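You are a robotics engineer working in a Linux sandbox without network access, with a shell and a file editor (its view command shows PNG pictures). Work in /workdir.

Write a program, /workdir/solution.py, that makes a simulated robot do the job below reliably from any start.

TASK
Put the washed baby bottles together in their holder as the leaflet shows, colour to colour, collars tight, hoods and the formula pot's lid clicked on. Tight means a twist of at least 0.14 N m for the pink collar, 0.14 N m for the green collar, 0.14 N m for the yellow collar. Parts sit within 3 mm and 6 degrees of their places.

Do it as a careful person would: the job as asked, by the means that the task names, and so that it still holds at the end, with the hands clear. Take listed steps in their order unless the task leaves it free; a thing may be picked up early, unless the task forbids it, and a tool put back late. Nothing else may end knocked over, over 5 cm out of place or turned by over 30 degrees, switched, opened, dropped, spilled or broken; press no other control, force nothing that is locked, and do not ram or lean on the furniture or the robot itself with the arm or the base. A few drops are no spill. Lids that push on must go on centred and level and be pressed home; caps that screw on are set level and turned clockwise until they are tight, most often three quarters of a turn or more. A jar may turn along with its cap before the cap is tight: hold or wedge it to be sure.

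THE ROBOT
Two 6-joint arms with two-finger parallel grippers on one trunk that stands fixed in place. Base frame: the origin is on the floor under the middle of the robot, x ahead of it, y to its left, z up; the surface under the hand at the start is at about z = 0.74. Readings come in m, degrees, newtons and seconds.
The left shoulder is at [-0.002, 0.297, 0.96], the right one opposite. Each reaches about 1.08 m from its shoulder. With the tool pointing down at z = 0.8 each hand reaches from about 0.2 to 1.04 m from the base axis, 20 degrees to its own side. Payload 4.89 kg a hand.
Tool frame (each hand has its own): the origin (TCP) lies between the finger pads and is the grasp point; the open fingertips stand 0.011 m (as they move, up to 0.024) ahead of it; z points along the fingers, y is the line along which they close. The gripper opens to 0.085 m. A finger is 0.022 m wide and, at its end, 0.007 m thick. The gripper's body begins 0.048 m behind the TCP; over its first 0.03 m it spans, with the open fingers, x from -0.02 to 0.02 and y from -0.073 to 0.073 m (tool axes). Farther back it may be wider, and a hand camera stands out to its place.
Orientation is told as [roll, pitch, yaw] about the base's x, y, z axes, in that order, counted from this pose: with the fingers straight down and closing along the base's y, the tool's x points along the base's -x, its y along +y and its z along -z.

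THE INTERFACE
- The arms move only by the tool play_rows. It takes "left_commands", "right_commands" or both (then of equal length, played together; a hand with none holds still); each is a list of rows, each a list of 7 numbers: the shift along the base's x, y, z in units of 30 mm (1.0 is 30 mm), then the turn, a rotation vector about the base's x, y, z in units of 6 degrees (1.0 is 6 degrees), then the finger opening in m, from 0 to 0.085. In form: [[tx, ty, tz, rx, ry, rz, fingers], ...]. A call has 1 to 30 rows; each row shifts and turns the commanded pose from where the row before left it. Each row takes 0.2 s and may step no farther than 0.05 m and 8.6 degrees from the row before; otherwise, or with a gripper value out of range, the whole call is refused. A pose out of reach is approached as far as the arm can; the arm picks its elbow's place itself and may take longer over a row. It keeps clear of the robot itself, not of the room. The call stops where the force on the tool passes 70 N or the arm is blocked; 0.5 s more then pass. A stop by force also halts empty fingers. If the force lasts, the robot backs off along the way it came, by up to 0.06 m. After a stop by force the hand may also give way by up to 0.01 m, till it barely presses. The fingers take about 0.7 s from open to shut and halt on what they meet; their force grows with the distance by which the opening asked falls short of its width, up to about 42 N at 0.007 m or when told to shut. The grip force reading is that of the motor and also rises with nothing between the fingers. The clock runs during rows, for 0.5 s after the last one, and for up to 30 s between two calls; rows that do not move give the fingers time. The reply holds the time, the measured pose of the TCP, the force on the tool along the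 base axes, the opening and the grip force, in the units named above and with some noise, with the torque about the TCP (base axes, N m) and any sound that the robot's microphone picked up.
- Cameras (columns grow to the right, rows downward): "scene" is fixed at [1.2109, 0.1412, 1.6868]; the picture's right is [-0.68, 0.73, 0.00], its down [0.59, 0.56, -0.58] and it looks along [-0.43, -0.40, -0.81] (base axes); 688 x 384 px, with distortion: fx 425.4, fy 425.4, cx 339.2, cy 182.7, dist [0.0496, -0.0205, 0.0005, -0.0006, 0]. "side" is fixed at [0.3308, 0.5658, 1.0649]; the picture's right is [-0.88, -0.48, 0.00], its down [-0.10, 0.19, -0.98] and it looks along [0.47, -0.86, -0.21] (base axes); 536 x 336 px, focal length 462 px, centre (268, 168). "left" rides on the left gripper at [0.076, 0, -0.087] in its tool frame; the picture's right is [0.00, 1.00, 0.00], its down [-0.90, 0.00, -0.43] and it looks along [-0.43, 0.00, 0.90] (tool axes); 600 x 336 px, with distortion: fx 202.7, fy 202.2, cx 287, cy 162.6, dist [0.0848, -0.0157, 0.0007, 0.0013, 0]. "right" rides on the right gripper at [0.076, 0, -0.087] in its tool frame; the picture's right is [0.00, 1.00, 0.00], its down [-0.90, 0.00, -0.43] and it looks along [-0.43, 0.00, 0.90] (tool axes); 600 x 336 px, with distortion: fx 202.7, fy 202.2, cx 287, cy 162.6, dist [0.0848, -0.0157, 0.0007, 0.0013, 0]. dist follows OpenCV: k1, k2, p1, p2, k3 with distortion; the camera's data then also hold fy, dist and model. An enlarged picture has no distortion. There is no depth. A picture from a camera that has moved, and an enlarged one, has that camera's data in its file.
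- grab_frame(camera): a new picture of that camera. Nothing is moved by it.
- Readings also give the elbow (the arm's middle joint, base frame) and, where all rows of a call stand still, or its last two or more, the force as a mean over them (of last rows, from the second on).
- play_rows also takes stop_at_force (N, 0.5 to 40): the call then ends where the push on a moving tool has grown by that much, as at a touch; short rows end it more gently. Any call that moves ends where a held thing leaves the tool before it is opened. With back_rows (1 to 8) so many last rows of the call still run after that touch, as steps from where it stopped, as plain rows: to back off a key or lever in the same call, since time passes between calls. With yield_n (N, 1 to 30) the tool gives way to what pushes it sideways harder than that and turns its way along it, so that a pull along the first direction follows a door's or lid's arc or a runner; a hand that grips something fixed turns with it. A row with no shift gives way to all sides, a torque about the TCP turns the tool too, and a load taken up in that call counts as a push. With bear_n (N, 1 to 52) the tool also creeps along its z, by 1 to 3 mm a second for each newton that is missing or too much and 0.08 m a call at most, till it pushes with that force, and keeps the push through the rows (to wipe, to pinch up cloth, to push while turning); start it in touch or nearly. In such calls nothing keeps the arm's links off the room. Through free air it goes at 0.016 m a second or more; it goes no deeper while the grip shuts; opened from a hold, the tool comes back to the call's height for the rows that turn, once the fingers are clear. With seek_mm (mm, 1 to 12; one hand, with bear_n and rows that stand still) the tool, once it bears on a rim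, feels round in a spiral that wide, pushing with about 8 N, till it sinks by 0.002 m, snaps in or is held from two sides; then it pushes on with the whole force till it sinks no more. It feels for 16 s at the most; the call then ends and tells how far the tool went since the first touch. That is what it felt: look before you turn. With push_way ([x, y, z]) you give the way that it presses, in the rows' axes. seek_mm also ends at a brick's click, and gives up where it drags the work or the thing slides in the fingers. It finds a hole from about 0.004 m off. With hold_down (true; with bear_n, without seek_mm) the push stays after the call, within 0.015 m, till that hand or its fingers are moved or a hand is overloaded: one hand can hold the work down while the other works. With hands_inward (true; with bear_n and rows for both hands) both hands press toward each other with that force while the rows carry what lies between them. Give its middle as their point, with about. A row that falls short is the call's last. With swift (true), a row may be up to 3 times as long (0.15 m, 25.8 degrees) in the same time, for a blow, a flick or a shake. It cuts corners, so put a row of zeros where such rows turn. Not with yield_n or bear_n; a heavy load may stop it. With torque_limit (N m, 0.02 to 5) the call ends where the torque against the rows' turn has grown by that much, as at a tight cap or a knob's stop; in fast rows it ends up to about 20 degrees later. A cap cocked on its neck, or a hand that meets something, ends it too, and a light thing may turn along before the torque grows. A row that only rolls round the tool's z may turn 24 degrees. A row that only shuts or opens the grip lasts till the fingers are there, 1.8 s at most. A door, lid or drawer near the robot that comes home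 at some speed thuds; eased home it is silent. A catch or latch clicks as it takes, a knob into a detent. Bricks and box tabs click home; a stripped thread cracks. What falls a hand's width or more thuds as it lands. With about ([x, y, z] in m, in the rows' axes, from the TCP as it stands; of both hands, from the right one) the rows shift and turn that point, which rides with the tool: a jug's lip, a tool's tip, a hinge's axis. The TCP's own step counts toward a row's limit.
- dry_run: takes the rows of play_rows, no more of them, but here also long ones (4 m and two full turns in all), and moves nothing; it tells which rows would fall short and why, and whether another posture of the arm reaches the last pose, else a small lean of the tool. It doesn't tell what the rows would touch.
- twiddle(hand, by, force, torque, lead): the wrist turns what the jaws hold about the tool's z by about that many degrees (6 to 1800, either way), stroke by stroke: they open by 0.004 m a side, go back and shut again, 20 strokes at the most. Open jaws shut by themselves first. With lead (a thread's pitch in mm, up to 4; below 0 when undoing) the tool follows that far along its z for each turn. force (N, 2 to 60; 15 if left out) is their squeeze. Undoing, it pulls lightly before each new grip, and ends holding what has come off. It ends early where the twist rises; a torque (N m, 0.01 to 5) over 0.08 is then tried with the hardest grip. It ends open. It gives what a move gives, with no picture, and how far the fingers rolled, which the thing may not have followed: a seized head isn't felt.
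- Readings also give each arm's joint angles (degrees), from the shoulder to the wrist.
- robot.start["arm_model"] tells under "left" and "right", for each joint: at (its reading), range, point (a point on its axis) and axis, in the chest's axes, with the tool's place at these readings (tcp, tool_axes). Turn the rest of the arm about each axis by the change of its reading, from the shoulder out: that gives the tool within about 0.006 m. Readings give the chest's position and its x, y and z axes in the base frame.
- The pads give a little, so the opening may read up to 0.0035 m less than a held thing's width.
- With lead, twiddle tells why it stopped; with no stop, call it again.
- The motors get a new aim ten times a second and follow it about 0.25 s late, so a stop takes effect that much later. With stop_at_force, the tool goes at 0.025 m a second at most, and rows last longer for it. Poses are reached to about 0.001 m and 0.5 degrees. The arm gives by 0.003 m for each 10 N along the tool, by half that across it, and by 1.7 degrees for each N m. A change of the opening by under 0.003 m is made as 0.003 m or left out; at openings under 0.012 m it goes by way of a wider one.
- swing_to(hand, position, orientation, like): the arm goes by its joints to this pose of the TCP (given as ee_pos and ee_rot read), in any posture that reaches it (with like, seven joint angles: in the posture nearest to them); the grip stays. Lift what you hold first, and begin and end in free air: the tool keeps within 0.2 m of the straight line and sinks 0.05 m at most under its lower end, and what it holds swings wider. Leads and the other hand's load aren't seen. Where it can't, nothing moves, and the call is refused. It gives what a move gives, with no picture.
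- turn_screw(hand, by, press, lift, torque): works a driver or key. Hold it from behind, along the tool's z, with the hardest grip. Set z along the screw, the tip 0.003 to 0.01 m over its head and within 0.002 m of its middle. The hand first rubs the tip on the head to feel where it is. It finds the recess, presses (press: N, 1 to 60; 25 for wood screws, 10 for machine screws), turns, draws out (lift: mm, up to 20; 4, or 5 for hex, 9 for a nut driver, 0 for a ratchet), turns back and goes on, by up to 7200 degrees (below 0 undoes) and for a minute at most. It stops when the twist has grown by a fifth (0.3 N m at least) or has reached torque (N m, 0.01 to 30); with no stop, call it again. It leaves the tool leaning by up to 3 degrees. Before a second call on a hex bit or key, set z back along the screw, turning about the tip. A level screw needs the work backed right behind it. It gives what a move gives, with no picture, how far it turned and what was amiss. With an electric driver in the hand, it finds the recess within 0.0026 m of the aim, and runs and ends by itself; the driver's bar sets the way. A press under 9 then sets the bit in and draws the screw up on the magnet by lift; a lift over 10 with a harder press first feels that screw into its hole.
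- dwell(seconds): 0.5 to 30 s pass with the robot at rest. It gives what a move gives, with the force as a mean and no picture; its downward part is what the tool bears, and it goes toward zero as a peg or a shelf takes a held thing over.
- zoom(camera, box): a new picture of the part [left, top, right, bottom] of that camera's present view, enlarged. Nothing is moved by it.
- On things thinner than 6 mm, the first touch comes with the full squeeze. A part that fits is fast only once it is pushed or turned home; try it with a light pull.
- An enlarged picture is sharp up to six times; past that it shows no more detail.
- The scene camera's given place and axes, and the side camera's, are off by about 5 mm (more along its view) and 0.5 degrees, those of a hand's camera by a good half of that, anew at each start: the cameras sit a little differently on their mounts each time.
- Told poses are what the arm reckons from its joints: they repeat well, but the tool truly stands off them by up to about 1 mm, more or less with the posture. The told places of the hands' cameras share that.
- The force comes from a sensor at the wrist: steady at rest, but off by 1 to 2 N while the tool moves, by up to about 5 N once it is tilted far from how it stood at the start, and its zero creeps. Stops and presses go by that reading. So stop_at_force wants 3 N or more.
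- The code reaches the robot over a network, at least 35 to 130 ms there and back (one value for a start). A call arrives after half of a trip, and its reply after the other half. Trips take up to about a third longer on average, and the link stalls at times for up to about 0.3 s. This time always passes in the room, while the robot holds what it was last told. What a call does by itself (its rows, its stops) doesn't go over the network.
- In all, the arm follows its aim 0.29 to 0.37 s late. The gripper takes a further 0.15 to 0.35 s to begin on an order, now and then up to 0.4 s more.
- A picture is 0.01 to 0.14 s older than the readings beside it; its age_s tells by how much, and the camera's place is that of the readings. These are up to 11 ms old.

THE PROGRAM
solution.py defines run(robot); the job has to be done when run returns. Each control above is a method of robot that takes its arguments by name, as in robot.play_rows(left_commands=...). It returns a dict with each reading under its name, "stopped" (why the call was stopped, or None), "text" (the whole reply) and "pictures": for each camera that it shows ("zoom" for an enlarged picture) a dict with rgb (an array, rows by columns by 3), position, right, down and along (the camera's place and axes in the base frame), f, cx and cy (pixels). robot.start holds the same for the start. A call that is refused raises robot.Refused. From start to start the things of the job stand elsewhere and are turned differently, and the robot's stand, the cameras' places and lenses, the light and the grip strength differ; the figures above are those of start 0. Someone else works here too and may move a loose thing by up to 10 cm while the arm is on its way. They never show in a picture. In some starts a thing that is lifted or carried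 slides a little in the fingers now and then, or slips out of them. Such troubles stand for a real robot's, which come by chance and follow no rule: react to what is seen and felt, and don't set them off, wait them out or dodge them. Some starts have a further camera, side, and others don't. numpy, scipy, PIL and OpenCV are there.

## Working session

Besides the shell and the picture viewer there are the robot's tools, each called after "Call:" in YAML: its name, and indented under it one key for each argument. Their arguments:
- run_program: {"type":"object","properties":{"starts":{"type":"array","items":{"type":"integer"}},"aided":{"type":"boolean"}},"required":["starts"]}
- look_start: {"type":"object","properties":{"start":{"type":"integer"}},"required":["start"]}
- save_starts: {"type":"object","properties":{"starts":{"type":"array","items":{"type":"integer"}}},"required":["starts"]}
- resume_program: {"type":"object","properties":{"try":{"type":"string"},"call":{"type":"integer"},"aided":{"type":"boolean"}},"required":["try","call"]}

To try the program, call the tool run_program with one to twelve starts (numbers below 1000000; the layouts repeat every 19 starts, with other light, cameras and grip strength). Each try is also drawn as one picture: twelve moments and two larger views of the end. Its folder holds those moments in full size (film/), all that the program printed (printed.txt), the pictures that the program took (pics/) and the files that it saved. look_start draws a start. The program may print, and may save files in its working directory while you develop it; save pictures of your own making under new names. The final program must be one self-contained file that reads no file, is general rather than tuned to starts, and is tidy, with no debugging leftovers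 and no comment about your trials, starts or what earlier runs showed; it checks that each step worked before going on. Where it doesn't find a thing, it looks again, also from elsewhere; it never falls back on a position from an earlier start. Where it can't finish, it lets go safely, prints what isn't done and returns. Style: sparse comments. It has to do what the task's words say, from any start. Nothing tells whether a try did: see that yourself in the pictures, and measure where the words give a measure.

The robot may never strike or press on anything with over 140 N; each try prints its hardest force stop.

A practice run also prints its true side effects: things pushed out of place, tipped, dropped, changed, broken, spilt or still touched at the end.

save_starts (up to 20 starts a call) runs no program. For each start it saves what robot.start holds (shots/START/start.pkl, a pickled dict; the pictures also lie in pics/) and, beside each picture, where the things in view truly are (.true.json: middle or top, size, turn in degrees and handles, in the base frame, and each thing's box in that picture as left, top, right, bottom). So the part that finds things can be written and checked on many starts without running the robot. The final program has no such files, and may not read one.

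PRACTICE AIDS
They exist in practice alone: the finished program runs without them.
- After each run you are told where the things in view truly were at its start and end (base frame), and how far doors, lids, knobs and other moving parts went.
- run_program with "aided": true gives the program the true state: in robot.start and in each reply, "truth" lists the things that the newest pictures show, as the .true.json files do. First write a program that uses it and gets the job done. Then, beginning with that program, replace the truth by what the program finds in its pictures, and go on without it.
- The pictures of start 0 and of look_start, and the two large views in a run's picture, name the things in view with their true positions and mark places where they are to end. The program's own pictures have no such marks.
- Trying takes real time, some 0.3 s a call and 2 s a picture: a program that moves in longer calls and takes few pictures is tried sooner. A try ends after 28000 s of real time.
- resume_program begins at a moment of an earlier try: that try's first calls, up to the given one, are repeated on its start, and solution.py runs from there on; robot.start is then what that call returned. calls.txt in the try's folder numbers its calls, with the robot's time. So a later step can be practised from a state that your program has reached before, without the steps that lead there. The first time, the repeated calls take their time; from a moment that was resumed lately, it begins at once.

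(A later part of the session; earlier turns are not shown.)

Call:
run_program:
  starts: [3,5,7,11,12,13,14,15]
  aided: true

```text
start 3: the program ran to its end; ended at 2316 s after 1109 calls; force stops 0; side effects: none; picture: runs/057_start3/film.png
truly, at the start (base frame, m): pink baby bottle middle [0.747, -0.424, 0.795], turned -162.0 degrees; vent tube middle [0.681, 0.171, 0.759], turned -54.0 degrees; teat middle [0.637, -0.123, 0.759], turned -98.0 degrees; green baby bottle middle [0.709, 0.059, 0.795], turned -38.0 degrees; vent tube middle [0.908, 0.077, 0.751], turned 0.0 degrees; teat middle [0.851, -0.153, 0.759], turned -92.0 degrees; yellow baby bottle middle [0.463, 0.069, 0.795], turned 14.0 degrees; vent tube middle [0.508, -0.138, 0.751], turned 53.0 degrees; teat middle [0.643, -0.5, 0.759], turned 164.0 degrees; formula pot middle [0.722, -0.541, 0.771], turned 15.0 degrees; pink collar middle [0.859, -0.218, 0.75], turned -97.0 degrees; pink hood middle [0.848, -0.441, 0.763], turned 39.0 degrees; green collar middle [0.532, -0.43, 0.75], turned -1.0 degrees; green hood middle [0.659, -0.272, 0.763], turned -72.0 degrees; yellow collar middle [0.602, -0.352, 0.75], turned 122.0 degrees; yellow hood middle [0.554, 0.049, 0.763], turned 59.0 degrees
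truly, at the end (base frame, m): pink baby bottle middle [0.756, -0.083, 0.801], turned 104.0 degrees; vent tube middle [0.755, -0.163, 0.822], turned 83.0 degrees; teat middle [0.754, -0.242, 0.878], turned 128.0 degrees; green baby bottle middle [0.756, -0.163, 0.801], turned 109.0 degrees; vent tube middle [0.754, -0.243, 0.822], turned 104.0 degrees; teat middle [0.755, -0.163, 0.878], turned 161.0 degrees; yellow baby bottle middle [0.755, -0.243, 0.801], turned -52.0 degrees; vent tube middle [0.756, -0.083, 0.822], turned -52.0 degrees; formula pot middle [0.755, -0.323, 0.777], turned 27.0 degrees; pink collar middle [0.756, -0.083, 0.855], turned 56.0 degrees; pink hood middle [0.756, -0.083, 0.88], turned 90.0 degrees; green collar middle [0.756, -0.163, 0.855], turned 4.0 degrees; green hood middle [0.756, -0.163, 0.88], turned 28.0 degrees; yellow collar middle [0.755, -0.243, 0.855], turned -117.0 degrees; yellow hood middle [0.755, -0.243, 0.88], turned 28.0 degrees; formula pot lid middle [0.755, -0.323, 0.806], turned -13.0 degrees
At the green well: the part slipped out of the fingers.
At the green well: the part slipped out of the fingers.
At the green well: the part slipped out of the fingers.
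At the yellow well: the part slipped out of the fingers.
At the green well: the part slipped out of the fingers.
At the pink well: the part slipped out of the fingers.
At the pink well: the part slipped out of the fingers.
At the pink well: the part slipped out of the fingers.
At the green well: the part slipped out of the fingers.
At the green well: the part slipped out of the fingers.
At the green well: the part slipped out of the fingers.
At the green well: the part is not where it was.
At the green well: the part is not where it was.
At the yellow well: the fingers did not close on the part.
At the yellow well: the part slipped out of the fingers.
At the pink well: the part slipped out of the fingers.
At the purple well: the part slipped out of the fingers.
The bottles and the pot are put together.

start 5: the program ran to its end; ended at 2265 s after 1184 calls; force stops 0; side effects: none; picture: runs/057_start5/film.png
truly, at the start (base frame, m): pink baby bottle middle [0.756, -0.204, 0.795], turned 180.0 degrees; vent tube middle [0.514, 0.239, 0.751], turned -20.0 degrees; teat middle [0.535, -0.3, 0.759], turned -163.0 degrees; green baby bottle middle [0.561, 0.08, 0.795], turned -20.0 degrees; vent tube middle [0.586, 0.202, 0.751], turned -36.0 degrees; teat middle [0.384, -0.018, 0.759], turned 154.0 degrees; yellow baby bottle middle [0.756, -0.091, 0.795], turned -134.0 degrees; vent tube middle [0.531, -0.011, 0.751], turned 15.0 degrees; teat middle [0.542, -0.225, 0.759], turned -3.0 degrees; formula pot middle [0.725, -0.473, 0.771], turned -162.0 degrees; pink collar middle [0.429, 0.163, 0.75], turned 55.0 degrees; pink hood middle [0.622, -0.512, 0.763], turned -3.0 degrees; green collar middle [0.594, -0.409, 0.75], turned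 -123.0 degrees; green hood middle [0.441, -0.164, 0.763], turned 38.0 degrees; yellow collar middle [0.71, -0.366, 0.75], turned 103.0 degrees; yellow hood middle [0.672, 0.155, 0.763], turned 155.0 degrees
truly, at the end (base frame, m): pink baby bottle middle [0.659, -0.036, 0.801], turned -93.0 degrees; vent tube middle [0.658, -0.035, 0.822], turned -109.0 degrees; teat middle [0.658, -0.035, 0.878], turned 105.0 degrees; green baby bottle middle [0.66, -0.116, 0.801], turned 175.0 degrees; vent tube middle [0.66, -0.196, 0.822], turned 71.0 degrees; teat middle [0.66, -0.117, 0.878], turned -13.0 degrees; yellow baby bottle middle [0.66, -0.196, 0.801], turned -169.0 degrees; vent tube middle [0.66, -0.117, 0.822], turned 1.0 degrees; teat middle [0.659, -0.195, 0.878], turned -131.0 degrees; formula pot middle [0.486, -0.563, 0.765], turned 129.0 degrees; pink collar middle [0.659, -0.036, 0.855], turned 1.0 degrees; pink hood middle [0.659, -0.036, 0.88], turned 29.0 degrees; green collar middle [0.66, -0.116, 0.855], turned 96.0 degrees; green hood middle [0.66, -0.116, 0.88], turned 15.0 degrees; yellow collar middle [0.66, -0.196, 0.855], turned -70.0 degrees; yellow hood middle [0.66, -0.196, 0.88], turned 20.0 degrees
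At the pink well: the part slipped out of the fingers.
At the green well: the part slipped out of the fingers.
At the yellow well: the part slipped out of the fingers.
At the yellow well: the fingers met something.
At the pink well: the part slipped out of the fingers.
At the green well: the part slipped out of the fingers.
At the yellow well: the part slipped out of the fingers.
At the pink well: the part slipped out of the fingers.
At the yellow well: the part slipped out of the fingers.
At the pink well: the part slipped out of the fingers.
At the green well: the part slipped out of the fingers.
At the yellow well: the part slipped out of the fingers.
At the yellow well: the part slipped out of the fingers.
At the yellow well: the part slipped out of the fingers.
At the purple well: the part slipped out of the fingers.
At the purple well: the part slipped out of the fingers.
At the purple well: there is no way to take the part.
At the purple well: there is no way to take the part.
At the purple well: there is no way to take the part.
At the purple well: there is no way to take the part.
At the purple well: there is no way to take the part.
At the purple well: there is no way to take the part.
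At the purple well: there is no way to take the part.
At the purple well: there is no way to take the part.
At the purple well: there is no way to take the part.
At the purple well: there is no way to take the part.
Not done: pot in the purple well, lid in the purple well.

start 7: the program ran to its end; ended at 2122 s after 1105 calls; force stops 0; side effects: none; picture: runs/057_start7/film.png
truly, at the start (base frame, m): pink baby bottle middle [0.636, -0.482, 0.795], turned -94.0 degrees; vent tube middle [1.078, 0.076, 0.751], turned 179.0 degrees; teat middle [0.628, -0.04, 0.759], turned 126.0 degrees; green baby bottle middle [0.882, 0.162, 0.795], turned -20.0 degrees; vent tube middle [0.925, 0.065, 0.751], turned 152.0 degrees; teat middle [0.697, -0.023, 0.759], turned 38.0 degrees; yellow baby bottle middle [0.795, -0.082, 0.795], turned -43.0 degrees; vent tube middle [0.824, 0.079, 0.751], turned -24.0 degrees; teat middle [0.936, -0.357, 0.759], turned 88.0 degrees; formula pot middle [0.672, -0.297, 0.771], turned 24.0 degrees; pink collar middle [0.631, 0.122, 0.75], turned -122.0 degrees; pink hood middle [1.008, -0.208, 0.763], turned 70.0 degrees; green collar middle [0.853, -0.389, 0.75], turned 102.0 degrees; green hood middle [1.002, -0.061, 0.763], turned -120.0 degrees; yellow collar middle [0.763, -0.491, 0.75], turned 71.0 degrees; yellow hood middle [0.714, 0.181, 0.763], turned 142.0 degrees
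truly, at the end (base frame, m): pink baby bottle middle [0.905, -0.037, 0.801], turned 173.0 degrees; vent tube middle [1.088, 0.066, 0.751], turned -175.0 degrees; teat middle [0.905, -0.037, 0.878], turned -79.0 degrees; green baby bottle middle [0.905, -0.116, 0.801], turned -120.0 degrees; vent tube middle [0.905, -0.037, 0.822], turned -159.0 degrees; teat middle [0.905, -0.115, 0.878], turned 32.0 degrees; yellow baby bottle middle [0.904, -0.196, 0.801], turned -53.0 degrees; vent tube middle [0.905, -0.115, 0.822], turned -75.0 degrees; teat middle [0.936, -0.357, 0.759], turned 88.0 degrees; formula pot middle [0.905, -0.276, 0.777], turned -15.0 degrees; pink collar middle [0.905, -0.037, 0.855], turned 143.0 degrees; pink hood middle [0.905, -0.037, 0.88], turned 80.0 degrees; green collar middle [0.905, -0.116, 0.855], turned -88.0 degrees; green hood middle [0.905, -0.116, 0.88], turned 44.0 degrees; yellow collar middle [0.763, -0.491, 0.75], turned 71.0 degrees; yellow hood middle [0.683, 0.208, 0.763], turned 146.0 degrees
At the pink well: the part slipped out of the fingers.
At the pink well: the fingers did not close on the part.
At the pink well: the part slipped out of the fingers.
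At the pink well: the part slipped out of the fingers.
At the pink well: the part slipped out of the fingers.
At the pink well: the part slipped out of the fingers.
At the green well: the part slipped out of the fingers.
At the green well: the part slipped out of the fingers.
At the yellow well: the fingers did not close on the part.
At the yellow well: there is no way to take the part.
At the yellow well: there is no way to take the part.
At the yellow well: there is no way to take the part.
At the yellow well: there is no way to take the part.
At the yellow well: there is no way to take the part.
At the yellow well: there is no way to take the part.
At the yellow well: there is no way to take the part.
At the yellow well: there is no way to take the part.
At the yellow well: there is no way to take the part.
At the yellow well: there is no way to take the part.
At the yellow well: there is no way to take the part.
At the green well: the part slipped out of the fingers.
At the purple well: the part slipped out of the fingers.
At the purple well: the part slipped out of the fingers.
Not done: tube in the yellow well, teat in the yellow well, collar in the yellow well, hood in the yellow well.

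start 11: the program ran to its end; ended at 2903 s after 1385 calls; force stops 0; side effects: none; picture: runs/057_start11/film.png
truly, at the start (base frame, m): pink baby bottle middle [0.75, -0.47, 0.795], turned 134.0 degrees; vent tube middle [0.644, 0.226, 0.751], turned -2.0 degrees; teat middle [0.793, 0.081, 0.759], turned -13.0 degrees; green baby bottle middle [0.619, 0.115, 0.795], turned 12.0 degrees; vent tube middle [0.711, 0.029, 0.751], turned 10.0 degrees; teat middle [0.907, -0.105, 0.759], turned 158.0 degrees; yellow baby bottle middle [0.624, -0.062, 0.795], turned -170.0 degrees; vent tube middle [0.883, 0.155, 0.751], turned 169.0 degrees; teat middle [0.673, -0.556, 0.759], turned 35.0 degrees; formula pot middle [0.894, -0.304, 0.771], turned 9.0 degrees; pink collar middle [0.704, -0.116, 0.75], turned 166.0 degrees; pink hood middle [0.539, -0.185, 0.763], turned 150.0 degrees; green collar middle [0.652, -0.456, 0.75], turned -1.0 degrees; green hood middle [0.598, -0.337, 0.763], turned -179.0 degrees; yellow collar middle [0.886, -0.398, 0.75], turned -171.0 degrees; yellow hood middle [0.626, 0.015, 0.763], turned -14.0 degrees
truly, at the end (base frame, m): pink baby bottle middle [0.802, -0.035, 0.801], turned -166.0 degrees; vent tube middle [0.801, -0.114, 0.822], turned -3.0 degrees; teat middle [0.802, -0.035, 0.878], turned -151.0 degrees; green baby bottle middle [0.801, -0.115, 0.801], turned -141.0 degrees; vent tube middle [0.802, -0.035, 0.822], turned 105.0 degrees; teat middle [0.8, -0.114, 0.878], turned -81.0 degrees; yellow baby bottle middle [0.8, -0.195, 0.801], turned 179.0 degrees; vent tube middle [0.8, -0.195, 0.822], turned -123.0 degrees; teat middle [0.67, -0.212, 0.759], turned 167.0 degrees;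 formula pot middle [0.799, -0.276, 0.777], turned 28.0 degrees; pink collar middle [0.802, -0.035, 0.855], turned -52.0 degrees; pink hood middle [0.802, -0.035, 0.88], turned -14.0 degrees; green collar middle [0.801, -0.115, 0.855], turned -65.0 degrees; green hood middle [0.801, -0.115, 0.88], turned -119.0 degrees; yellow collar middle [0.886, -0.398, 0.75], turned -171.0 degrees; yellow hood middle [0.616, 0.016, 0.763], turned -6.0 degrees
At the pink well: the part slipped out of the fingers.
At the pink well: the part slipped out of the fingers.
At the pink well: the part slipped out of the fingers.
At the pink well: the part slipped out of the fingers.
At the green well: the part slipped out of the fingers.
At the green well: the part is not where it was.
At the green well: the part is not where it was.
At the green well: the part is not where it was.
At the green well: the part slipped out of the fingers.
At the green well: the part slipped out of the fingers.
At the yellow well: the part is nowhere to be seen.
At the yellow well: the part slipped out of the fingers.
At the yellow well: the part slipped out of the fingers.
At the yellow well: the part slipped out of the fingers.
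At the yellow well: the part did not stay in its place.
At the yellow well: the fingers did not close on the part.
At the yellow well: the part slipped out of the fingers.
At the yellow well: the part slipped out of the fingers.
At the pink well: the part slipped out of the fingers.
Not done: teat in the yellow well, collar in the yellow well, hood in the yellow well.

start 12: the program ran to its end; ended at 3822 s after 1793 calls; force stops 0; side effects: none; picture: runs/057_start12/film.png
truly, at the start (base frame, m): pink baby bottle middle [0.601, -0.484, 0.795], turned -135.0 degrees; vent tube middle [0.774, -0.095, 0.751], turned -58.0 degrees; teat middle [0.547, -0.291, 0.759], turned -10.0 degrees; green baby bottle middle [0.56, -0.117, 0.795], turned -121.0 degrees; vent tube middle [0.77, 0.229, 0.751], turned -68.0 degrees; teat middle [0.536, -0.025, 0.759], turned 123.0 degrees; yellow baby bottle middle [0.657, 0.097, 0.795], turned 78.0 degrees; vent tube middle [0.492, -0.124, 0.751], turned -17.0 degrees; teat middle [0.844, -0.424, 0.759], turned -38.0 degrees; formula pot middle [0.735, -0.525, 0.771], turned 77.0 degrees; pink collar middle [0.353, 0.072, 0.75], turned 3.0 degrees; pink hood middle [0.707, -0.435, 0.763], turned 94.0 degrees; green collar middle [0.577, -0.367, 0.75], turned 76.0 degrees; green hood middle [0.577, 0.142, 0.763], turned 126.0 degrees; yellow collar middle [0.498, -0.372, 0.75], turned -159.0 degrees; yellow hood middle [0.434, -0.042, 0.763], turned -50.0 degrees
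truly, at the end (base frame, m): pink baby bottle middle [0.655, -0.034, 0.801], turned -99.0 degrees; vent tube middle [0.774, -0.095, 0.751], turned -58.0 degrees; teat middle [0.494, -0.225, 0.75], turned -155.0 degrees; green baby bottle middle [0.655, -0.114, 0.801], turned 106.0 degrees; vent tube middle [0.656, -0.113, 0.822], turned 113.0 degrees; teat middle [0.654, -0.034, 0.878], turned -79.0 degrees; yellow baby bottle middle [0.688, -0.167, 0.797], turned 143.0 degrees; vent tube middle [0.655, -0.034, 0.822], turned 171.0 degrees; teat middle [0.655, -0.113, 0.878], turned -128.0 degrees; formula pot middle [0.656, -0.273, 0.777], turned 97.0 degrees; pink collar middle [0.655, -0.034, 0.855], turned 63.0 degrees; pink hood middle [0.655, -0.034, 0.88], turned 154.0 degrees; green collar middle [0.655, -0.114, 0.855], turned -83.0 degrees; green hood middle [0.655, -0.114, 0.88], turned 41.0 degrees; yellow collar middle [0.498, -0.379, 0.75], turned -158.0 degrees; yellow hood middle [0.434, -0.042, 0.763], turned -50.0 degrees
At the pink well: the part slipped out of the fingers.
At the pink well: the part slipped out of the fingers.
At the pink well: the part slipped out of the fingers.
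At the yellow well: the part slipped out of the fingers.
At the yellow well: the part is nowhere to be seen.
At the yellow well: the part is nowhere to be seen.
At the yellow well: the part is not where it was.
At the yellow well: the part is nowhere to be seen.
At the yellow well: the part is nowhere to be seen.
At the yellow well: the part is not where it was.
At the yellow well: the part is not where it was.
At the yellow well: the part is nowhere to be seen.
At the yellow well: the part is not where it was.
At the yellow well: the part is nowhere to be seen.
At the yellow well: the part is not where it was.
At the pink well: the part slipped out of the fingers.
At the pink well: the part slipped out of the fingers.
At the pink well: the part slipped out of the fingers.
At the pink well: the part slipped out of the fingers.
At the green well: the part slipped out of the fingers.
At the green well: the part slipped out of the fingers.
At the green well: the part slipped out of the fingers.
At the purple well: the part slipped out of the fingers.
Not done: bottle in the yellow well, tube in the yellow well, teat in the yellow well, collar in the yellow well, hood in the yellow well.

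start 13: the program ran to its end; ended at 1928 s after 1002 calls; force stops 0; side effects: none; picture: runs/057_start13/film.png
truly, at the start (base frame, m): pink baby bottle middle [0.665, -0.226, 0.795], turned 89.0 degrees; vent tube middle [0.854, -0.132, 0.751], turned 51.0 degrees; teat middle [0.628, 0.083, 0.759], turned 164.0 degrees; green baby bottle middle [0.447, 0.122, 0.795], turned 100.0 degrees; vent tube middle [0.652, -0.024, 0.751], turned 173.0 degrees; teat middle [0.542, -0.487, 0.759], turned 151.0 degrees; yellow baby bottle middle [0.869, -0.236, 0.795], turned 175.0 degrees; vent tube middle [0.751, 0.161, 0.751], turned 34.0 degrees; teat middle [0.54, -0.42, 0.759], turned 67.0 degrees; formula pot middle [0.984, -0.464, 0.771], turned -109.0 degrees; pink collar middle [0.575, 0.157, 0.75], turned -172.0 degrees; pink hood middle [0.557, -0.227, 0.763], turned 104.0 degrees; green collar middle [0.705, -0.396, 0.75], turned 142.0 degrees; green hood middle [0.669, -0.107, 0.763], turned -158.0 degrees; yellow collar middle [0.862, -0.366, 0.75], turned 128.0 degrees; yellow hood middle [0.656, 0.215, 0.763], turned 0.0 degrees
truly, at the end (base frame, m): pink baby bottle middle [0.756, -0.034, 0.801], turned -30.0 degrees; vent tube middle [0.755, -0.194, 0.822], turned 128.0 degrees; teat middle [0.755, -0.034, 0.878], turned 23.0 degrees; green baby bottle middle [0.755, -0.114, 0.801], turned -74.0 degrees; vent tube middle [0.755, -0.113, 0.822], turned 62.0 degrees; teat middle [0.754, -0.194, 0.878], turned 51.0 degrees; yellow baby bottle middle [0.754, -0.194, 0.801], turned 61.0 degrees; vent tube middle [0.755, -0.034, 0.822], turned -90.0 degrees; teat middle [0.755, -0.113, 0.878], turned -31.0 degrees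; formula pot middle [0.754, -0.274, 0.777], turned -179.0 degrees; pink collar middle [0.756, -0.034, 0.855], turned 108.0 degrees; pink hood middle [0.756, -0.034, 0.88], turned 113.0 degrees; green collar middle [0.755, -0.114, 0.855], turned 67.0 degrees; green hood middle [0.755, -0.114, 0.88], turned -138.0 degrees; yellow collar middle [0.754, -0.194, 0.855], turned 20.0 degrees; yellow hood middle [0.754, -0.194, 0.88], turned -30.0 degrees
At the pink well: the part slipped out of the fingers.
At the yellow well: the part slipped out of the fingers.
At the yellow well: the part slipped out of the fingers.
At the pink well: the part slipped out of the fingers.
At the pink well: the part slipped out of the fingers.
At the pink well: the part slipped out of the fingers.
At the green well: the part slipped out of the fingers.
At the green well: the fingers did not close on the part.
At the yellow well: the part slipped out of the fingers.
At the yellow well: the part slipped out of the fingers.
At the yellow well: the fingers did not close on the part.
At the yellow well: the part slipped out of the fingers.
At the yellow well: the part slipped out of the fingers.
At the yellow well: the part slipped out of the fingers.
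The bottles and the pot are put together.

start 14: the program ran to its end; ended at 1998 s after 1003 calls; force stops 0; side effects: none; picture: runs/057_start14/film.png
truly, at the start (base frame, m): pink baby bottle middle [0.872, -0.54, 0.795], turned 37.0 degrees; vent tube middle [0.454, -0.138, 0.751], turned -148.0 degrees; teat middle [0.461, 0.101, 0.759], turned 121.0 degrees; green baby bottle middle [0.709, 0.06, 0.795], turned -70.0 degrees; vent tube middle [0.595, -0.1, 0.751], turned -97.0 degrees; teat middle [0.601, -0.263, 0.759], turned 147.0 degrees; yellow baby bottle middle [0.519, -0.232, 0.795], turned -149.0 degrees; vent tube middle [0.807, -0.14, 0.751], turned 80.0 degrees; teat middle [0.617, -0.642, 0.759], turned -48.0 degrees; formula pot middle [0.668, -0.532, 0.771], turned 113.0 degrees; pink collar middle [0.686, -0.035, 0.75], turned -147.0 degrees; pink hood middle [0.826, -0.255, 0.763], turned -47.0 degrees; green collar middle [0.426, -0.562, 0.75], turned 164.0 degrees; green hood middle [0.826, -0.354, 0.763], turned 61.0 degrees; yellow collar middle [0.511, -0.466, 0.75], turned 75.0 degrees; yellow hood middle [0.596, 0.046, 0.763], turned -15.0 degrees
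truly, at the end (base frame, m): pink baby bottle middle [0.707, -0.134, 0.801], turned -52.0 degrees; vent tube middle [0.707, -0.213, 0.822], turned 105.0 degrees; teat middle [0.707, -0.133, 0.878], turned -21.0 degrees; green baby bottle middle [0.707, -0.214, 0.801], turned 152.0 degrees; vent tube middle [0.708, -0.133, 0.822], turned -10.0 degrees; teat middle [0.707, -0.213, 0.878], turned 32.0 degrees; yellow baby bottle middle [0.706, -0.293, 0.801], turned 63.0 degrees; vent tube middle [0.707, -0.293, 0.822], turned 47.0 degrees; teat middle [0.707, -0.293, 0.878], turned -150.0 degrees; formula pot middle [0.706, -0.374, 0.777], turned -27.0 degrees; pink collar middle [0.707, -0.134, 0.855], turned 70.0 degrees; pink hood middle [0.707, -0.134, 0.88], turned -36.0 degrees; green collar middle [0.707, -0.214, 0.855], turned -114.0 degrees; green hood middle [0.707, -0.214, 0.88], turned 72.0 degrees; yellow collar middle [0.706, -0.293, 0.855], turned 118.0 degrees; yellow hood middle [0.706, -0.293, 0.88], turned -44.0 degrees
At the pink well: the part slipped out of the fingers.
At the pink well: the part slipped out of the fingers.
At the pink well: the part slipped out of the fingers.
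At the green well: the part slipped out of the fingers.
At the green well: the part slipped out of the fingers.
At the green well: the part slipped out of the fingers.
At the green well: the part slipped out of the fingers.
At the green well: the part slipped out of the fingers.
At the green well: the part slipped out of the fingers.
At the green well: the part slipped out of the fingers.
At the green well: the part slipped out of the fingers.
At the green well: the part slipped out of the fingers.
At the green well: the part does not go into its place.
At the pink well: the fingers did not close on the part.
The bottles and the pot are put together.

start 15: the program ran to its end; ended at 2167 s after 1036 calls; force stops 0; side effects: none; picture: runs/057_start15/film.png
truly, at the start (base frame, m): pink baby bottle middle [0.484, -0.31, 0.795], turned 73.0 degrees; vent tube middle [0.777, 0.134, 0.751], turned 110.0 degrees; teat middle [0.415, -0.125, 0.759], turned -20.0 degrees; green baby bottle middle [0.679, 0.027, 0.795], turned -137.0 degrees; vent tube middle [0.465, 0.11, 0.751], turned -144.0 degrees; teat middle [0.748, -0.34, 0.759], turned 0.0 degrees; yellow baby bottle middle [0.763, -0.111, 0.795], turned -116.0 degrees; vent tube middle [0.552, -0.124, 0.751], turned -128.0 degrees; teat middle [0.719, -0.562, 0.759], turned 49.0 degrees; formula pot middle [0.607, -0.468, 0.771], turned 106.0 degrees; pink collar middle [0.485, 0.023, 0.75], turned -109.0 degrees; pink hood middle [0.78, -0.485, 0.763], turned 15.0 degrees; green collar middle [0.517, -0.436, 0.75], turned 77.0 degrees; green hood middle [0.764, -0.244, 0.763], turned -99.0 degrees; yellow collar middle [0.557, -0.235, 0.75], turned 101.0 degrees; yellow hood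 middle [0.59, 0.08, 0.763], turned 82.0 degrees
truly, at the end (base frame, m): pink baby bottle middle [0.669, -0.086, 0.801], turned -62.0 degrees; vent tube middle [0.661, -0.246, 0.822], turned 179.0 degrees; teat middle [0.646, -0.135, 0.782], turned 178.0 degrees; green baby bottle middle [0.666, -0.166, 0.801], turned 62.0 degrees; vent tube middle [0.666, -0.166, 0.822], turned 20.0 degrees; teat middle [0.669, -0.085, 0.878], turned -133.0 degrees; yellow baby bottle middle [0.662, -0.246, 0.801], turned -128.0 degrees; vent tube middle [0.669, -0.085, 0.822], turned 46.0 degrees; teat middle [0.666, -0.166, 0.878], turned -38.0 degrees; formula pot middle [0.659, -0.327, 0.777], turned 126.0 degrees; pink collar middle [0.669, -0.086, 0.855], turned 80.0 degrees; pink hood middle [0.669, -0.086, 0.88], turned -39.0 degrees; green collar middle [0.666, -0.166, 0.855], turned -33.0 degrees; green hood middle [0.666, -0.166, 0.88], turned -88.0 degrees; yellow collar middle [0.557, -0.235, 0.75], turned 101.0 degrees; yellow hood middle [0.59, 0.08, 0.763], turned 82.0 degrees
At the pink well: the part slipped out of the fingers.
At the pink well: the part slipped out of the fingers.
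At the green well: the part slipped out of the fingers.
At the yellow well: there is no free way for the arm.
At the yellow well: the part slipped out of the fingers.
At the yellow well: the part slipped out of the fingers.
At the yellow well: the fingers met something.
At the yellow well: the fingers met something.
At the yellow well: the fingers met something.
At the yellow well: the fingers met something.
At the yellow well: the fingers met something.
At the yellow well: the fingers met something.
At the yellow well: the fingers met something.
At the yellow well: the fingers met something.
At the yellow well: the fingers met something.
At the pink well: the part slipped out of the fingers.
At the pink well: the part slipped out of the fingers.
At the pink well: the part slipped out of the fingers.
At the purple well: the part sits askew in the fingers.
At the purple well: the part slipped out of the fingers.
At the purple well: the part is not where it was.
At the purple well: the part is not where it was.
At the purple well: the part is not where it was.
At the purple well: the part is not where it was.
At the purple well: the part is not where it was.
Not done: teat in the yellow well, collar in the yellow well, hood in the yellow well, lid in the purple well.
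```

```bash
cd /workdir; grep -B12 -A8 "yellow ('tube',) the fingers did not close" runs/057_start7/log.txt | grep -v "hole\|confirm" | cut -c1-170; for f in runs/0[345]*/log.txt; do grep -H -A4 "take left tube blue \[1.0" $f | cut -c6-150 | grep -v "hole\|confirm"; done; sed -n '/DROP teat/,$p' runs/057_start11/log.txt | grep -v "hole\|confirm tube\|track\|width\|lowered\|flange" | cut -c1-165 | sed -n 18,75p
```

```text
426/v102   in hand 0.7351 0.0324 14.2 0.857 [0.251 -0.236 1.12] prior err [-0.0, 0.9, -1.6] tilt 0/1 fit err [0.2, 0.7, -0.4] tilt 1/1
432/v102   lowered 0.008615 [0.800 -0.400 1.2]
439/v102   tap -0.0006446 tube
441/v103   track 0.9821 [0.348 -0.101]
452/v107 holder left [0.908 -0.155] 0.7646 [0.003 -0.003 -0.006] [-0.010 0.000 -0.001]
455/v108 take left tube blue [1.08 0.077 0.752] 0.9049 err [-0.7, 1.1, 0.5] tilt 81/80 open 0.018 slant 0 False 0.3491
460/v108   pinch -0.003
465/v108   pinch -0.003
470/v108   pinch -0.003
475/v108   width 0 21.1
475/v108 TROUBLE yellow ('tube',) the fingers did not close on the part
483/v110   track 0.9397 [-0.216 0.109]
483/v110   patch ('tube', 'blue') [1.1 0.090 0.765]
493/v114   flat err [0.7, -1.0, -0.1] tilt 80/81 0.6698
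493/v114     free 0.5479 False [0.899 0.902 0.669 0.907] err [41.9, 14.9, -21.1] tilt 44/81
033_start7/log.txt:224/v40 take left tube blue [1.08 0.077 0.751] 0.8522 err [0.2, 0.9, 0.5] tilt 81/80 open 0.018 slant 0 False 0.3491
033_start7/log.txt-229/v40   width 0.0032 21.3
033_start7/log.txt-232/v41   in hand 0.7568 0.4891 [-1.11 -7.24 4.45] prior err [4.9, 0.8, 5.6] tilt 81/70 fit err [3.8, -6.5, 10.0] tilt 80/70
033_start7/log.txt-234/v41   set down [0.700 -0.160 0.751] 0.004402
033_start7/log.txt-244/v43 take right tube blue [0.702 -0.155 0.751] 0.862 err [1.6, 0.2, 0.1] tilt 80/81 open 0.054 slant -55 True 
057_start7/log.txt:455/v108 take left tube blue [1.08 0.077 0.752] 0.9049 err [-0.7, 1.1, 0.5] tilt 81/80 open 0.018 slant 0 False 0.3491
057_start7/log.txt-460/v108   pinch -0.003
057_start7/log.txt-465/v108   pinch -0.003
057_start7/log.txt-470/v108   pinch -0.003
057_start7/log.txt-475/v108   width 0 21.1
680/v171   confirm teat 0.8483 [0.058 0.016] err [-1.6, 0.7, -0.0] tilt 0/0
680/v171   confirm teat 0.8929 [0.060 -0.101] err [-1.5, 0.7, 0.0] tilt 0/0
680/v171   patch ('teat', 'amber') [0.730 -0.160 0.755]
689/v175   flat err [-2.6, 1.2, -0.5] tilt 110/110 1.057
689/v175     free 0.9621 False [0.942 0.920 0.949 0.970] err [-2.6, 1.2, -0.6] tilt 110/110
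689/v175     free 0.9614 False [0.942 0.920 0.950 0.968] err [-2.6, 1.2, -0.6] tilt 110/110
689/v175     free 0.9621 False [0.942 0.920 0.950 0.970] err [-2.6, 1.2, -0.6] tilt 110/110
689/v175     free 0.381 True [0.810 0.769 0.894 0.826] err [-10.1, 12.1, 18.1] tilt 2/110
689/v175     free 0.4872 True [0.727 0.816 0.895 0.828] err [-6.7, 17.7, 11.8] tilt 46/110
689/v175     free 0.4389 True [0.804 0.740 0.897 0.856] err [-14.3, 14.4, 17.8] tilt 22/110
689/v175   pinned (np.False_, array([ 0.72838148, -0.15979793,  0.74949396]), 'err [-2.6, 1.2, -0.5] tilt 110/110')
692/v176 take right teat amber [0.728 -0.159 0.751] 0.9169 err [-3.3, 2.1, 0.8] tilt 110/110 open 0.053 slant -155 False 
698/v177   in hand 0.6 0.0241 17.3 0.7824 [-1.68 -2.38 -8.02] prior err [-0.4, 5.0, 0.5] tilt 110/111 fit err [-2.0, 2.6, -7.6] tilt 110/111
700/v177   set down [0.660 -0.220 0.750] -0.002717
705/v178 take right teat amber [0.658 -0.217 0.750] 0.8679 err [-1.8, 0.9, 0.1] tilt 110/110 open 0.053 slant -85 False 
712/v178 DROP teat amber [0.658 -0.222 0.848]
712/v178 TROUBLE yellow ('teat',) the part slipped out of the fingers
718/v180   confirm teat 0.8357 [-0.048 -0.015] err [-1.7, 0.7, -0.0] tilt 0/0
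718/v180   confirm teat 0.9385 [0.043 0.013] err [-1.6, 0.8, -0.0] tilt 0/0
718/v180   patch ('teat', 'amber') [0.680 -0.150 0.755]
727/v184   flat err [-8.8, -5.4, -2.0] tilt 0/75 0.45
727/v184     free 0.9443 False [0.940 0.799 0.946 0.946] err [-2.4, -0.0, -1.0] tilt 75/75
727/v184     free 0.3411 True [0.826 0.601 0.950 0.958] err [-8.7, 4.3, 5.5] tilt 30/75
727/v184     free 0.3491 False [0.804 0.671 0.953 0.903] err [-3.4, -3.3, -4.6] tilt 104/75
727/v184     free 0.9474 False [0.940 0.799 0.946 0.946] err [-2.4, -0.0, -1.0] tilt 75/75
727/v184     free 0.9503 False [0.940 0.799 0.946 0.946] err [-2.4, -0.0, -1.0] tilt 75/75
727/v184     free 0.375 True [0.844 0.436 0.878 0.927] err [-15.9, 1.7, 7.8] tilt 23/75
727/v184   pinned (np.False_, array([ 0.68122123, -0.146405  ,  0.75900001]), 'err [-8.8, -5.4, -2.0] tilt 0/75')
734/v187 take right teat amber [0.685 -0.134 0.759] 0.6632 err [-5.5, 7.1, -2.0] tilt 0/75 open 0.053 slant 0 True 
742/v188   in hand 0.381 0.022 6.6 0.7174 [1.01 -1.97 1.67] prior err [0.2, 3.7, -3.2] tilt 0/75 fit err [1.3, 1.7, -1.5] tilt 4/75
754/v189   confirm teat 0.2935 [-1.8 1.96] err [-1.4, 0.3, -1.0] tilt 0/111
754/v189 TROUBLE yellow ('teat',) the part did not stay in its place
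760/v191   confirm teat 0.8227 [0.061 -0.112] err [-1.5, 0.9, -0.0] tilt 0/0
760/v191   confirm teat 0.8492 [-0.013 -0.097] err [-1.5, 0.9, -0.0] tilt 0/0
760/v191   confirm collar 0.2052 [-3.32 0.998] err [-85.0, 204.5, 105.0] tilt 0/0
760/v191   confirm teat 0.0929 [-3.18 -0.654] err [-2.9, -2.2, -1.0] tilt 0/111
760/v191   patch ('teat', 'amber') [0.800 -0.220 0.845]
768/v195   flat None 0.45
768/v195   pinned None
772/v197   patch ('teat', 'amber') [0.800 -0.220 0.845]
780/v201   flat None 0.45
780/v201   pinned None
792/v207   patch ('teat', 'amber') [0.700 0.350 0.775]
800/v211   flat None 0.45
800/v211   pinned None
812/v217   patch ('teat', 'amber') [0.760 -0.130 0.835]
820/v221   flat None 0.45
820/v221     free 0.9847 False [0.761 0.791 0.872 0.899] err [-1.8, 0.2, -0.7] tilt 111/111
820/v221     free 0.6263 True [0.499 0.831 0.770 0.883] err [-14.6, 3.2, 5.3] tilt 76/111
820/v221     free 0.5272 False [0.535 0.759 0.895 0.789] err [-1.8, -2.0, -2.4] tilt 127/111
820/v221     free 0.9847 False [0.761 0.791 0.872 0.899] err [-1.8, 0.2, -0.7] tilt 111/111
820/v221     free 0.3866 False [0.451 0.732 0.805 0.867] err [0.9, -16.2, -8.9] tilt 135/111
820/v221     free 0.6387 True [0.504 0.831 0.766 0.884] err [-14.7, 3.2, 5.3] tilt 76/111
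820/v221   pinned (np.True_, array([ 0.78934762, -0.18978726,  0.88432387]), 'err [-14.7, 3.2, 5.3] tilt 76/111')
821/v221 take right teat amber [0.789 -0.190 0.884] 0 err [-14.7, 3.2, 5.3] tilt 76/111 open 0.053 slant -40 False 
826/v221 TROUBLE yellow ('teat',) the fingers did not close on the part
832/v223   confirm teat 0.8088 [-0.056 0.073] err [-1.5, 0.8, -0.0] tilt 0/0
832/v223   confirm teat 0.8807 [-0.032 0.039] err [-1.5, 0.8, -0.0] tilt 0/0
```

```bash
cd /workdir && F() { grep -v "hole\|confirm\|track\|width\|lowered\|flange\|free 0.[34]" | cut -c1-165; }; grep -B7 "TROUBLE.*met something" runs/057_start15/log.txt | F | head -14;  grep -B8 "TROUBLE.*no free way" runs/057_start15/log.txt | F; sed -n '/sits askew/,$p' runs/057_start15/log.txt | F | head -32; echo; sed -n '/DROP bottle yellow/,$p' runs/057_start12/log.txt | F | head -24
```

```text
388/v76     free 0.9058 True [0.900 0.850 0.851 0.844] err [1.7, 0.4, -0.1] tilt 148/148
388/v76     free 0.9058 True [0.901 0.850 0.851 0.844] err [1.7, 0.4, -0.1] tilt 148/148
388/v76   pinned (np.True_, array([ 0.63574541, -0.12356868,  0.78993205]), 'err [1.7, 0.4, -0.1] tilt 148/148')
389/v76 take right teat amber [0.636 -0.124 0.790] 0 err [1.7, 0.4, -0.1] tilt 148/148 open 0.042 slant -115 False 
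390/v76 TROUBLE yellow ('teat',) the fingers met something
--
405/v82     free 0.8333 True [0.895 0.000 0.858 0.925] err [1.7, 0.5, 0.0] tilt 148/148
405/v82     free 0.6304 False [0.899 0.000 0.913 0.648] err [13.3, 15.5, 28.9] tilt 34/148
405/v82     free 0.5524 False [0.906 0.000 0.914 0.715] err [12.5, 17.0, 26.4] tilt 41/148
405/v82   pinned (np.True_, array([ 0.63571362, -0.12349761,  0.79003775]), 'err [1.7, 0.5, 0.0] tilt 148/148')
406/v82 take right teat amber [0.636 -0.123 0.790] 0 err [1.7, 0.5, 0.0] tilt 148/148 open 0.053 slant -110 False 
407/v82 TROUBLE yellow ('teat',) the fingers met something
--
422/v88     free 0.8667 True [0.884 0.000 0.864 0.911] err [1.8, 0.5, 0.2] tilt 148/148
304/v55   in hand 0.5 0.0216 8.4 0.8043 [1.37 1.99 0.835] prior err [1.1, -0.7, -0.7] tilt 0/2 fit err [2.5, 1.3, 0.1] tilt 0/2
331/v60 holder left [0.659 -0.205] 0.7073 [0.000 -0.001 0.002] [-0.018 -0.005 -0.005]
331/v60 TROUBLE yellow ('teat',) there is no free way for the arm
867/v170 TROUBLE purple ('lid',) the part sits askew in the fingers
870/v171   in hand 0 0.0567 23.2 0.4441 [0.000 0.000 0.000] prior T? fit T?
872/v171   set down [0.520 -0.120 0.746] -0.003129
880/v174   way up True T?
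882/v175   way up True T?
884/v176   way up True T?
885/v176 take right lid purple [0.520 -0.119 0.747] 0.9707 T? open 0.074 slant 0 True 
892/v176    ! None heard: thud
892/v176 DROP lid purple [0.568 -0.202 0.884]
892/v176 TROUBLE purple ('lid',) the part slipped out of the fingers
902/v180   patch ('lid', 'purple') [0.520 -0.200 0.755]
911/v184   flat T? 0.7076
911/v184     free 0.7149 False [1.000 0.945 0.998 0.990] T?
911/v184     free 0.7122 False [1.000 0.943 0.996 0.990] T?
911/v184     free 0.7155 False [1.000 0.947 0.998 0.989] T?
911/v184     free 0.7222 False [1.000 0.942 0.998 0.987] T?
911/v184     free 0.71 False [1.000 0.940 0.998 0.990] T?
911/v184     free 0.7191 False [1.000 0.938 0.999 0.986] T?
911/v184   pinned (np.False_, array([ 0.51034924, -0.20000609,  0.74650021]), 'T?')
913/v185   way up False T?
915/v186   way up False T?
916/v186 take right lid purple [0.510 -0.199 0.747] 0.8808 T? open 0.074 slant 120 False 
924/v187   in hand 0.3646 0.0552 35.7 0.9684 [0.605 -0.308 -0.549] prior T? fit T?
926/v187   set down [0.520 -0.120 0.767] -0.0001474
930/v188 TROUBLE purple ('lid',) the part is not where it was
938/v191   way up False T?
940/v192   way up False T?
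941/v192 take right lid purple [0.498 -0.097 0.747] 0.8879 T? open 0.074 slant 120 False 
949/v193   in hand 0.3229 0.0552 35.4 0.9694 [0.184 -0.442 -2.36] prior T? fit T?
951/v193   set down [0.520 -0.120 0.767] -0.00136
955/v194 TROUBLE purple ('lid',) the part is not where it was
963/v197   way up False T?

158/v38 DROP bottle yellow [0.660 -0.195 0.914]
158/v38 TROUBLE yellow ('bottle',) the part slipped out of the fingers
164/v40   patch ('bottle', 'yellow') [0.660 -0.190 0.755]
173/v44   flat None 0.45
173/v44     free 0.5098 False [0.919 0.889 0.863 0.929] err [0.4, 0.0, -0.8] tilt 36/36
173/v44     free 0.5115 False [0.919 0.889 0.863 0.929] err [0.4, 0.0, -0.8] tilt 36/36
173/v44   pinned None
177/v46   patch ('bottle', 'yellow') [0.660 -0.190 0.755]
186/v50   flat None 0.45
186/v50     free 0.5205 False [0.922 0.899 0.862 0.937] err [0.5, 0.0, -1.1] tilt 36/36
186/v50     free 0.5123 False [0.923 0.899 0.864 0.935] err [0.5, 0.1, -1.1] tilt 36/36
186/v50   pinned None
198/v56   patch ('bottle', 'yellow') [0.670 -0.200 0.755]
207/v60   flat None 0.45
207/v60   pinned None
207/v60   patch ('bottle', 'yellow') [0.600 -0.160 0.845]
216/v64   flat None 0.45
216/v64     free 0.6085 False [0.900 0.952 0.888 0.924] err [-0.1, -0.1, -2.1] tilt 36/36
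216/v64     free 0.61 False [0.899 0.954 0.889 0.923] err [-0.1, -0.1, -2.1] tilt 36/36
216/v64     free 0.5138 False [0.884 0.873 0.884 0.848] err [0.2, -12.4, -18.8] tilt 143/36
216/v64   pinned None
228/v70   patch ('bottle', 'yellow') [0.660 -0.180 0.755]
237/v74   flat None 0.45
237/v74     free 0.5158 False [0.921 0.897 0.907 0.929] err [0.5, -0.1, -1.6] tilt 36/36
```

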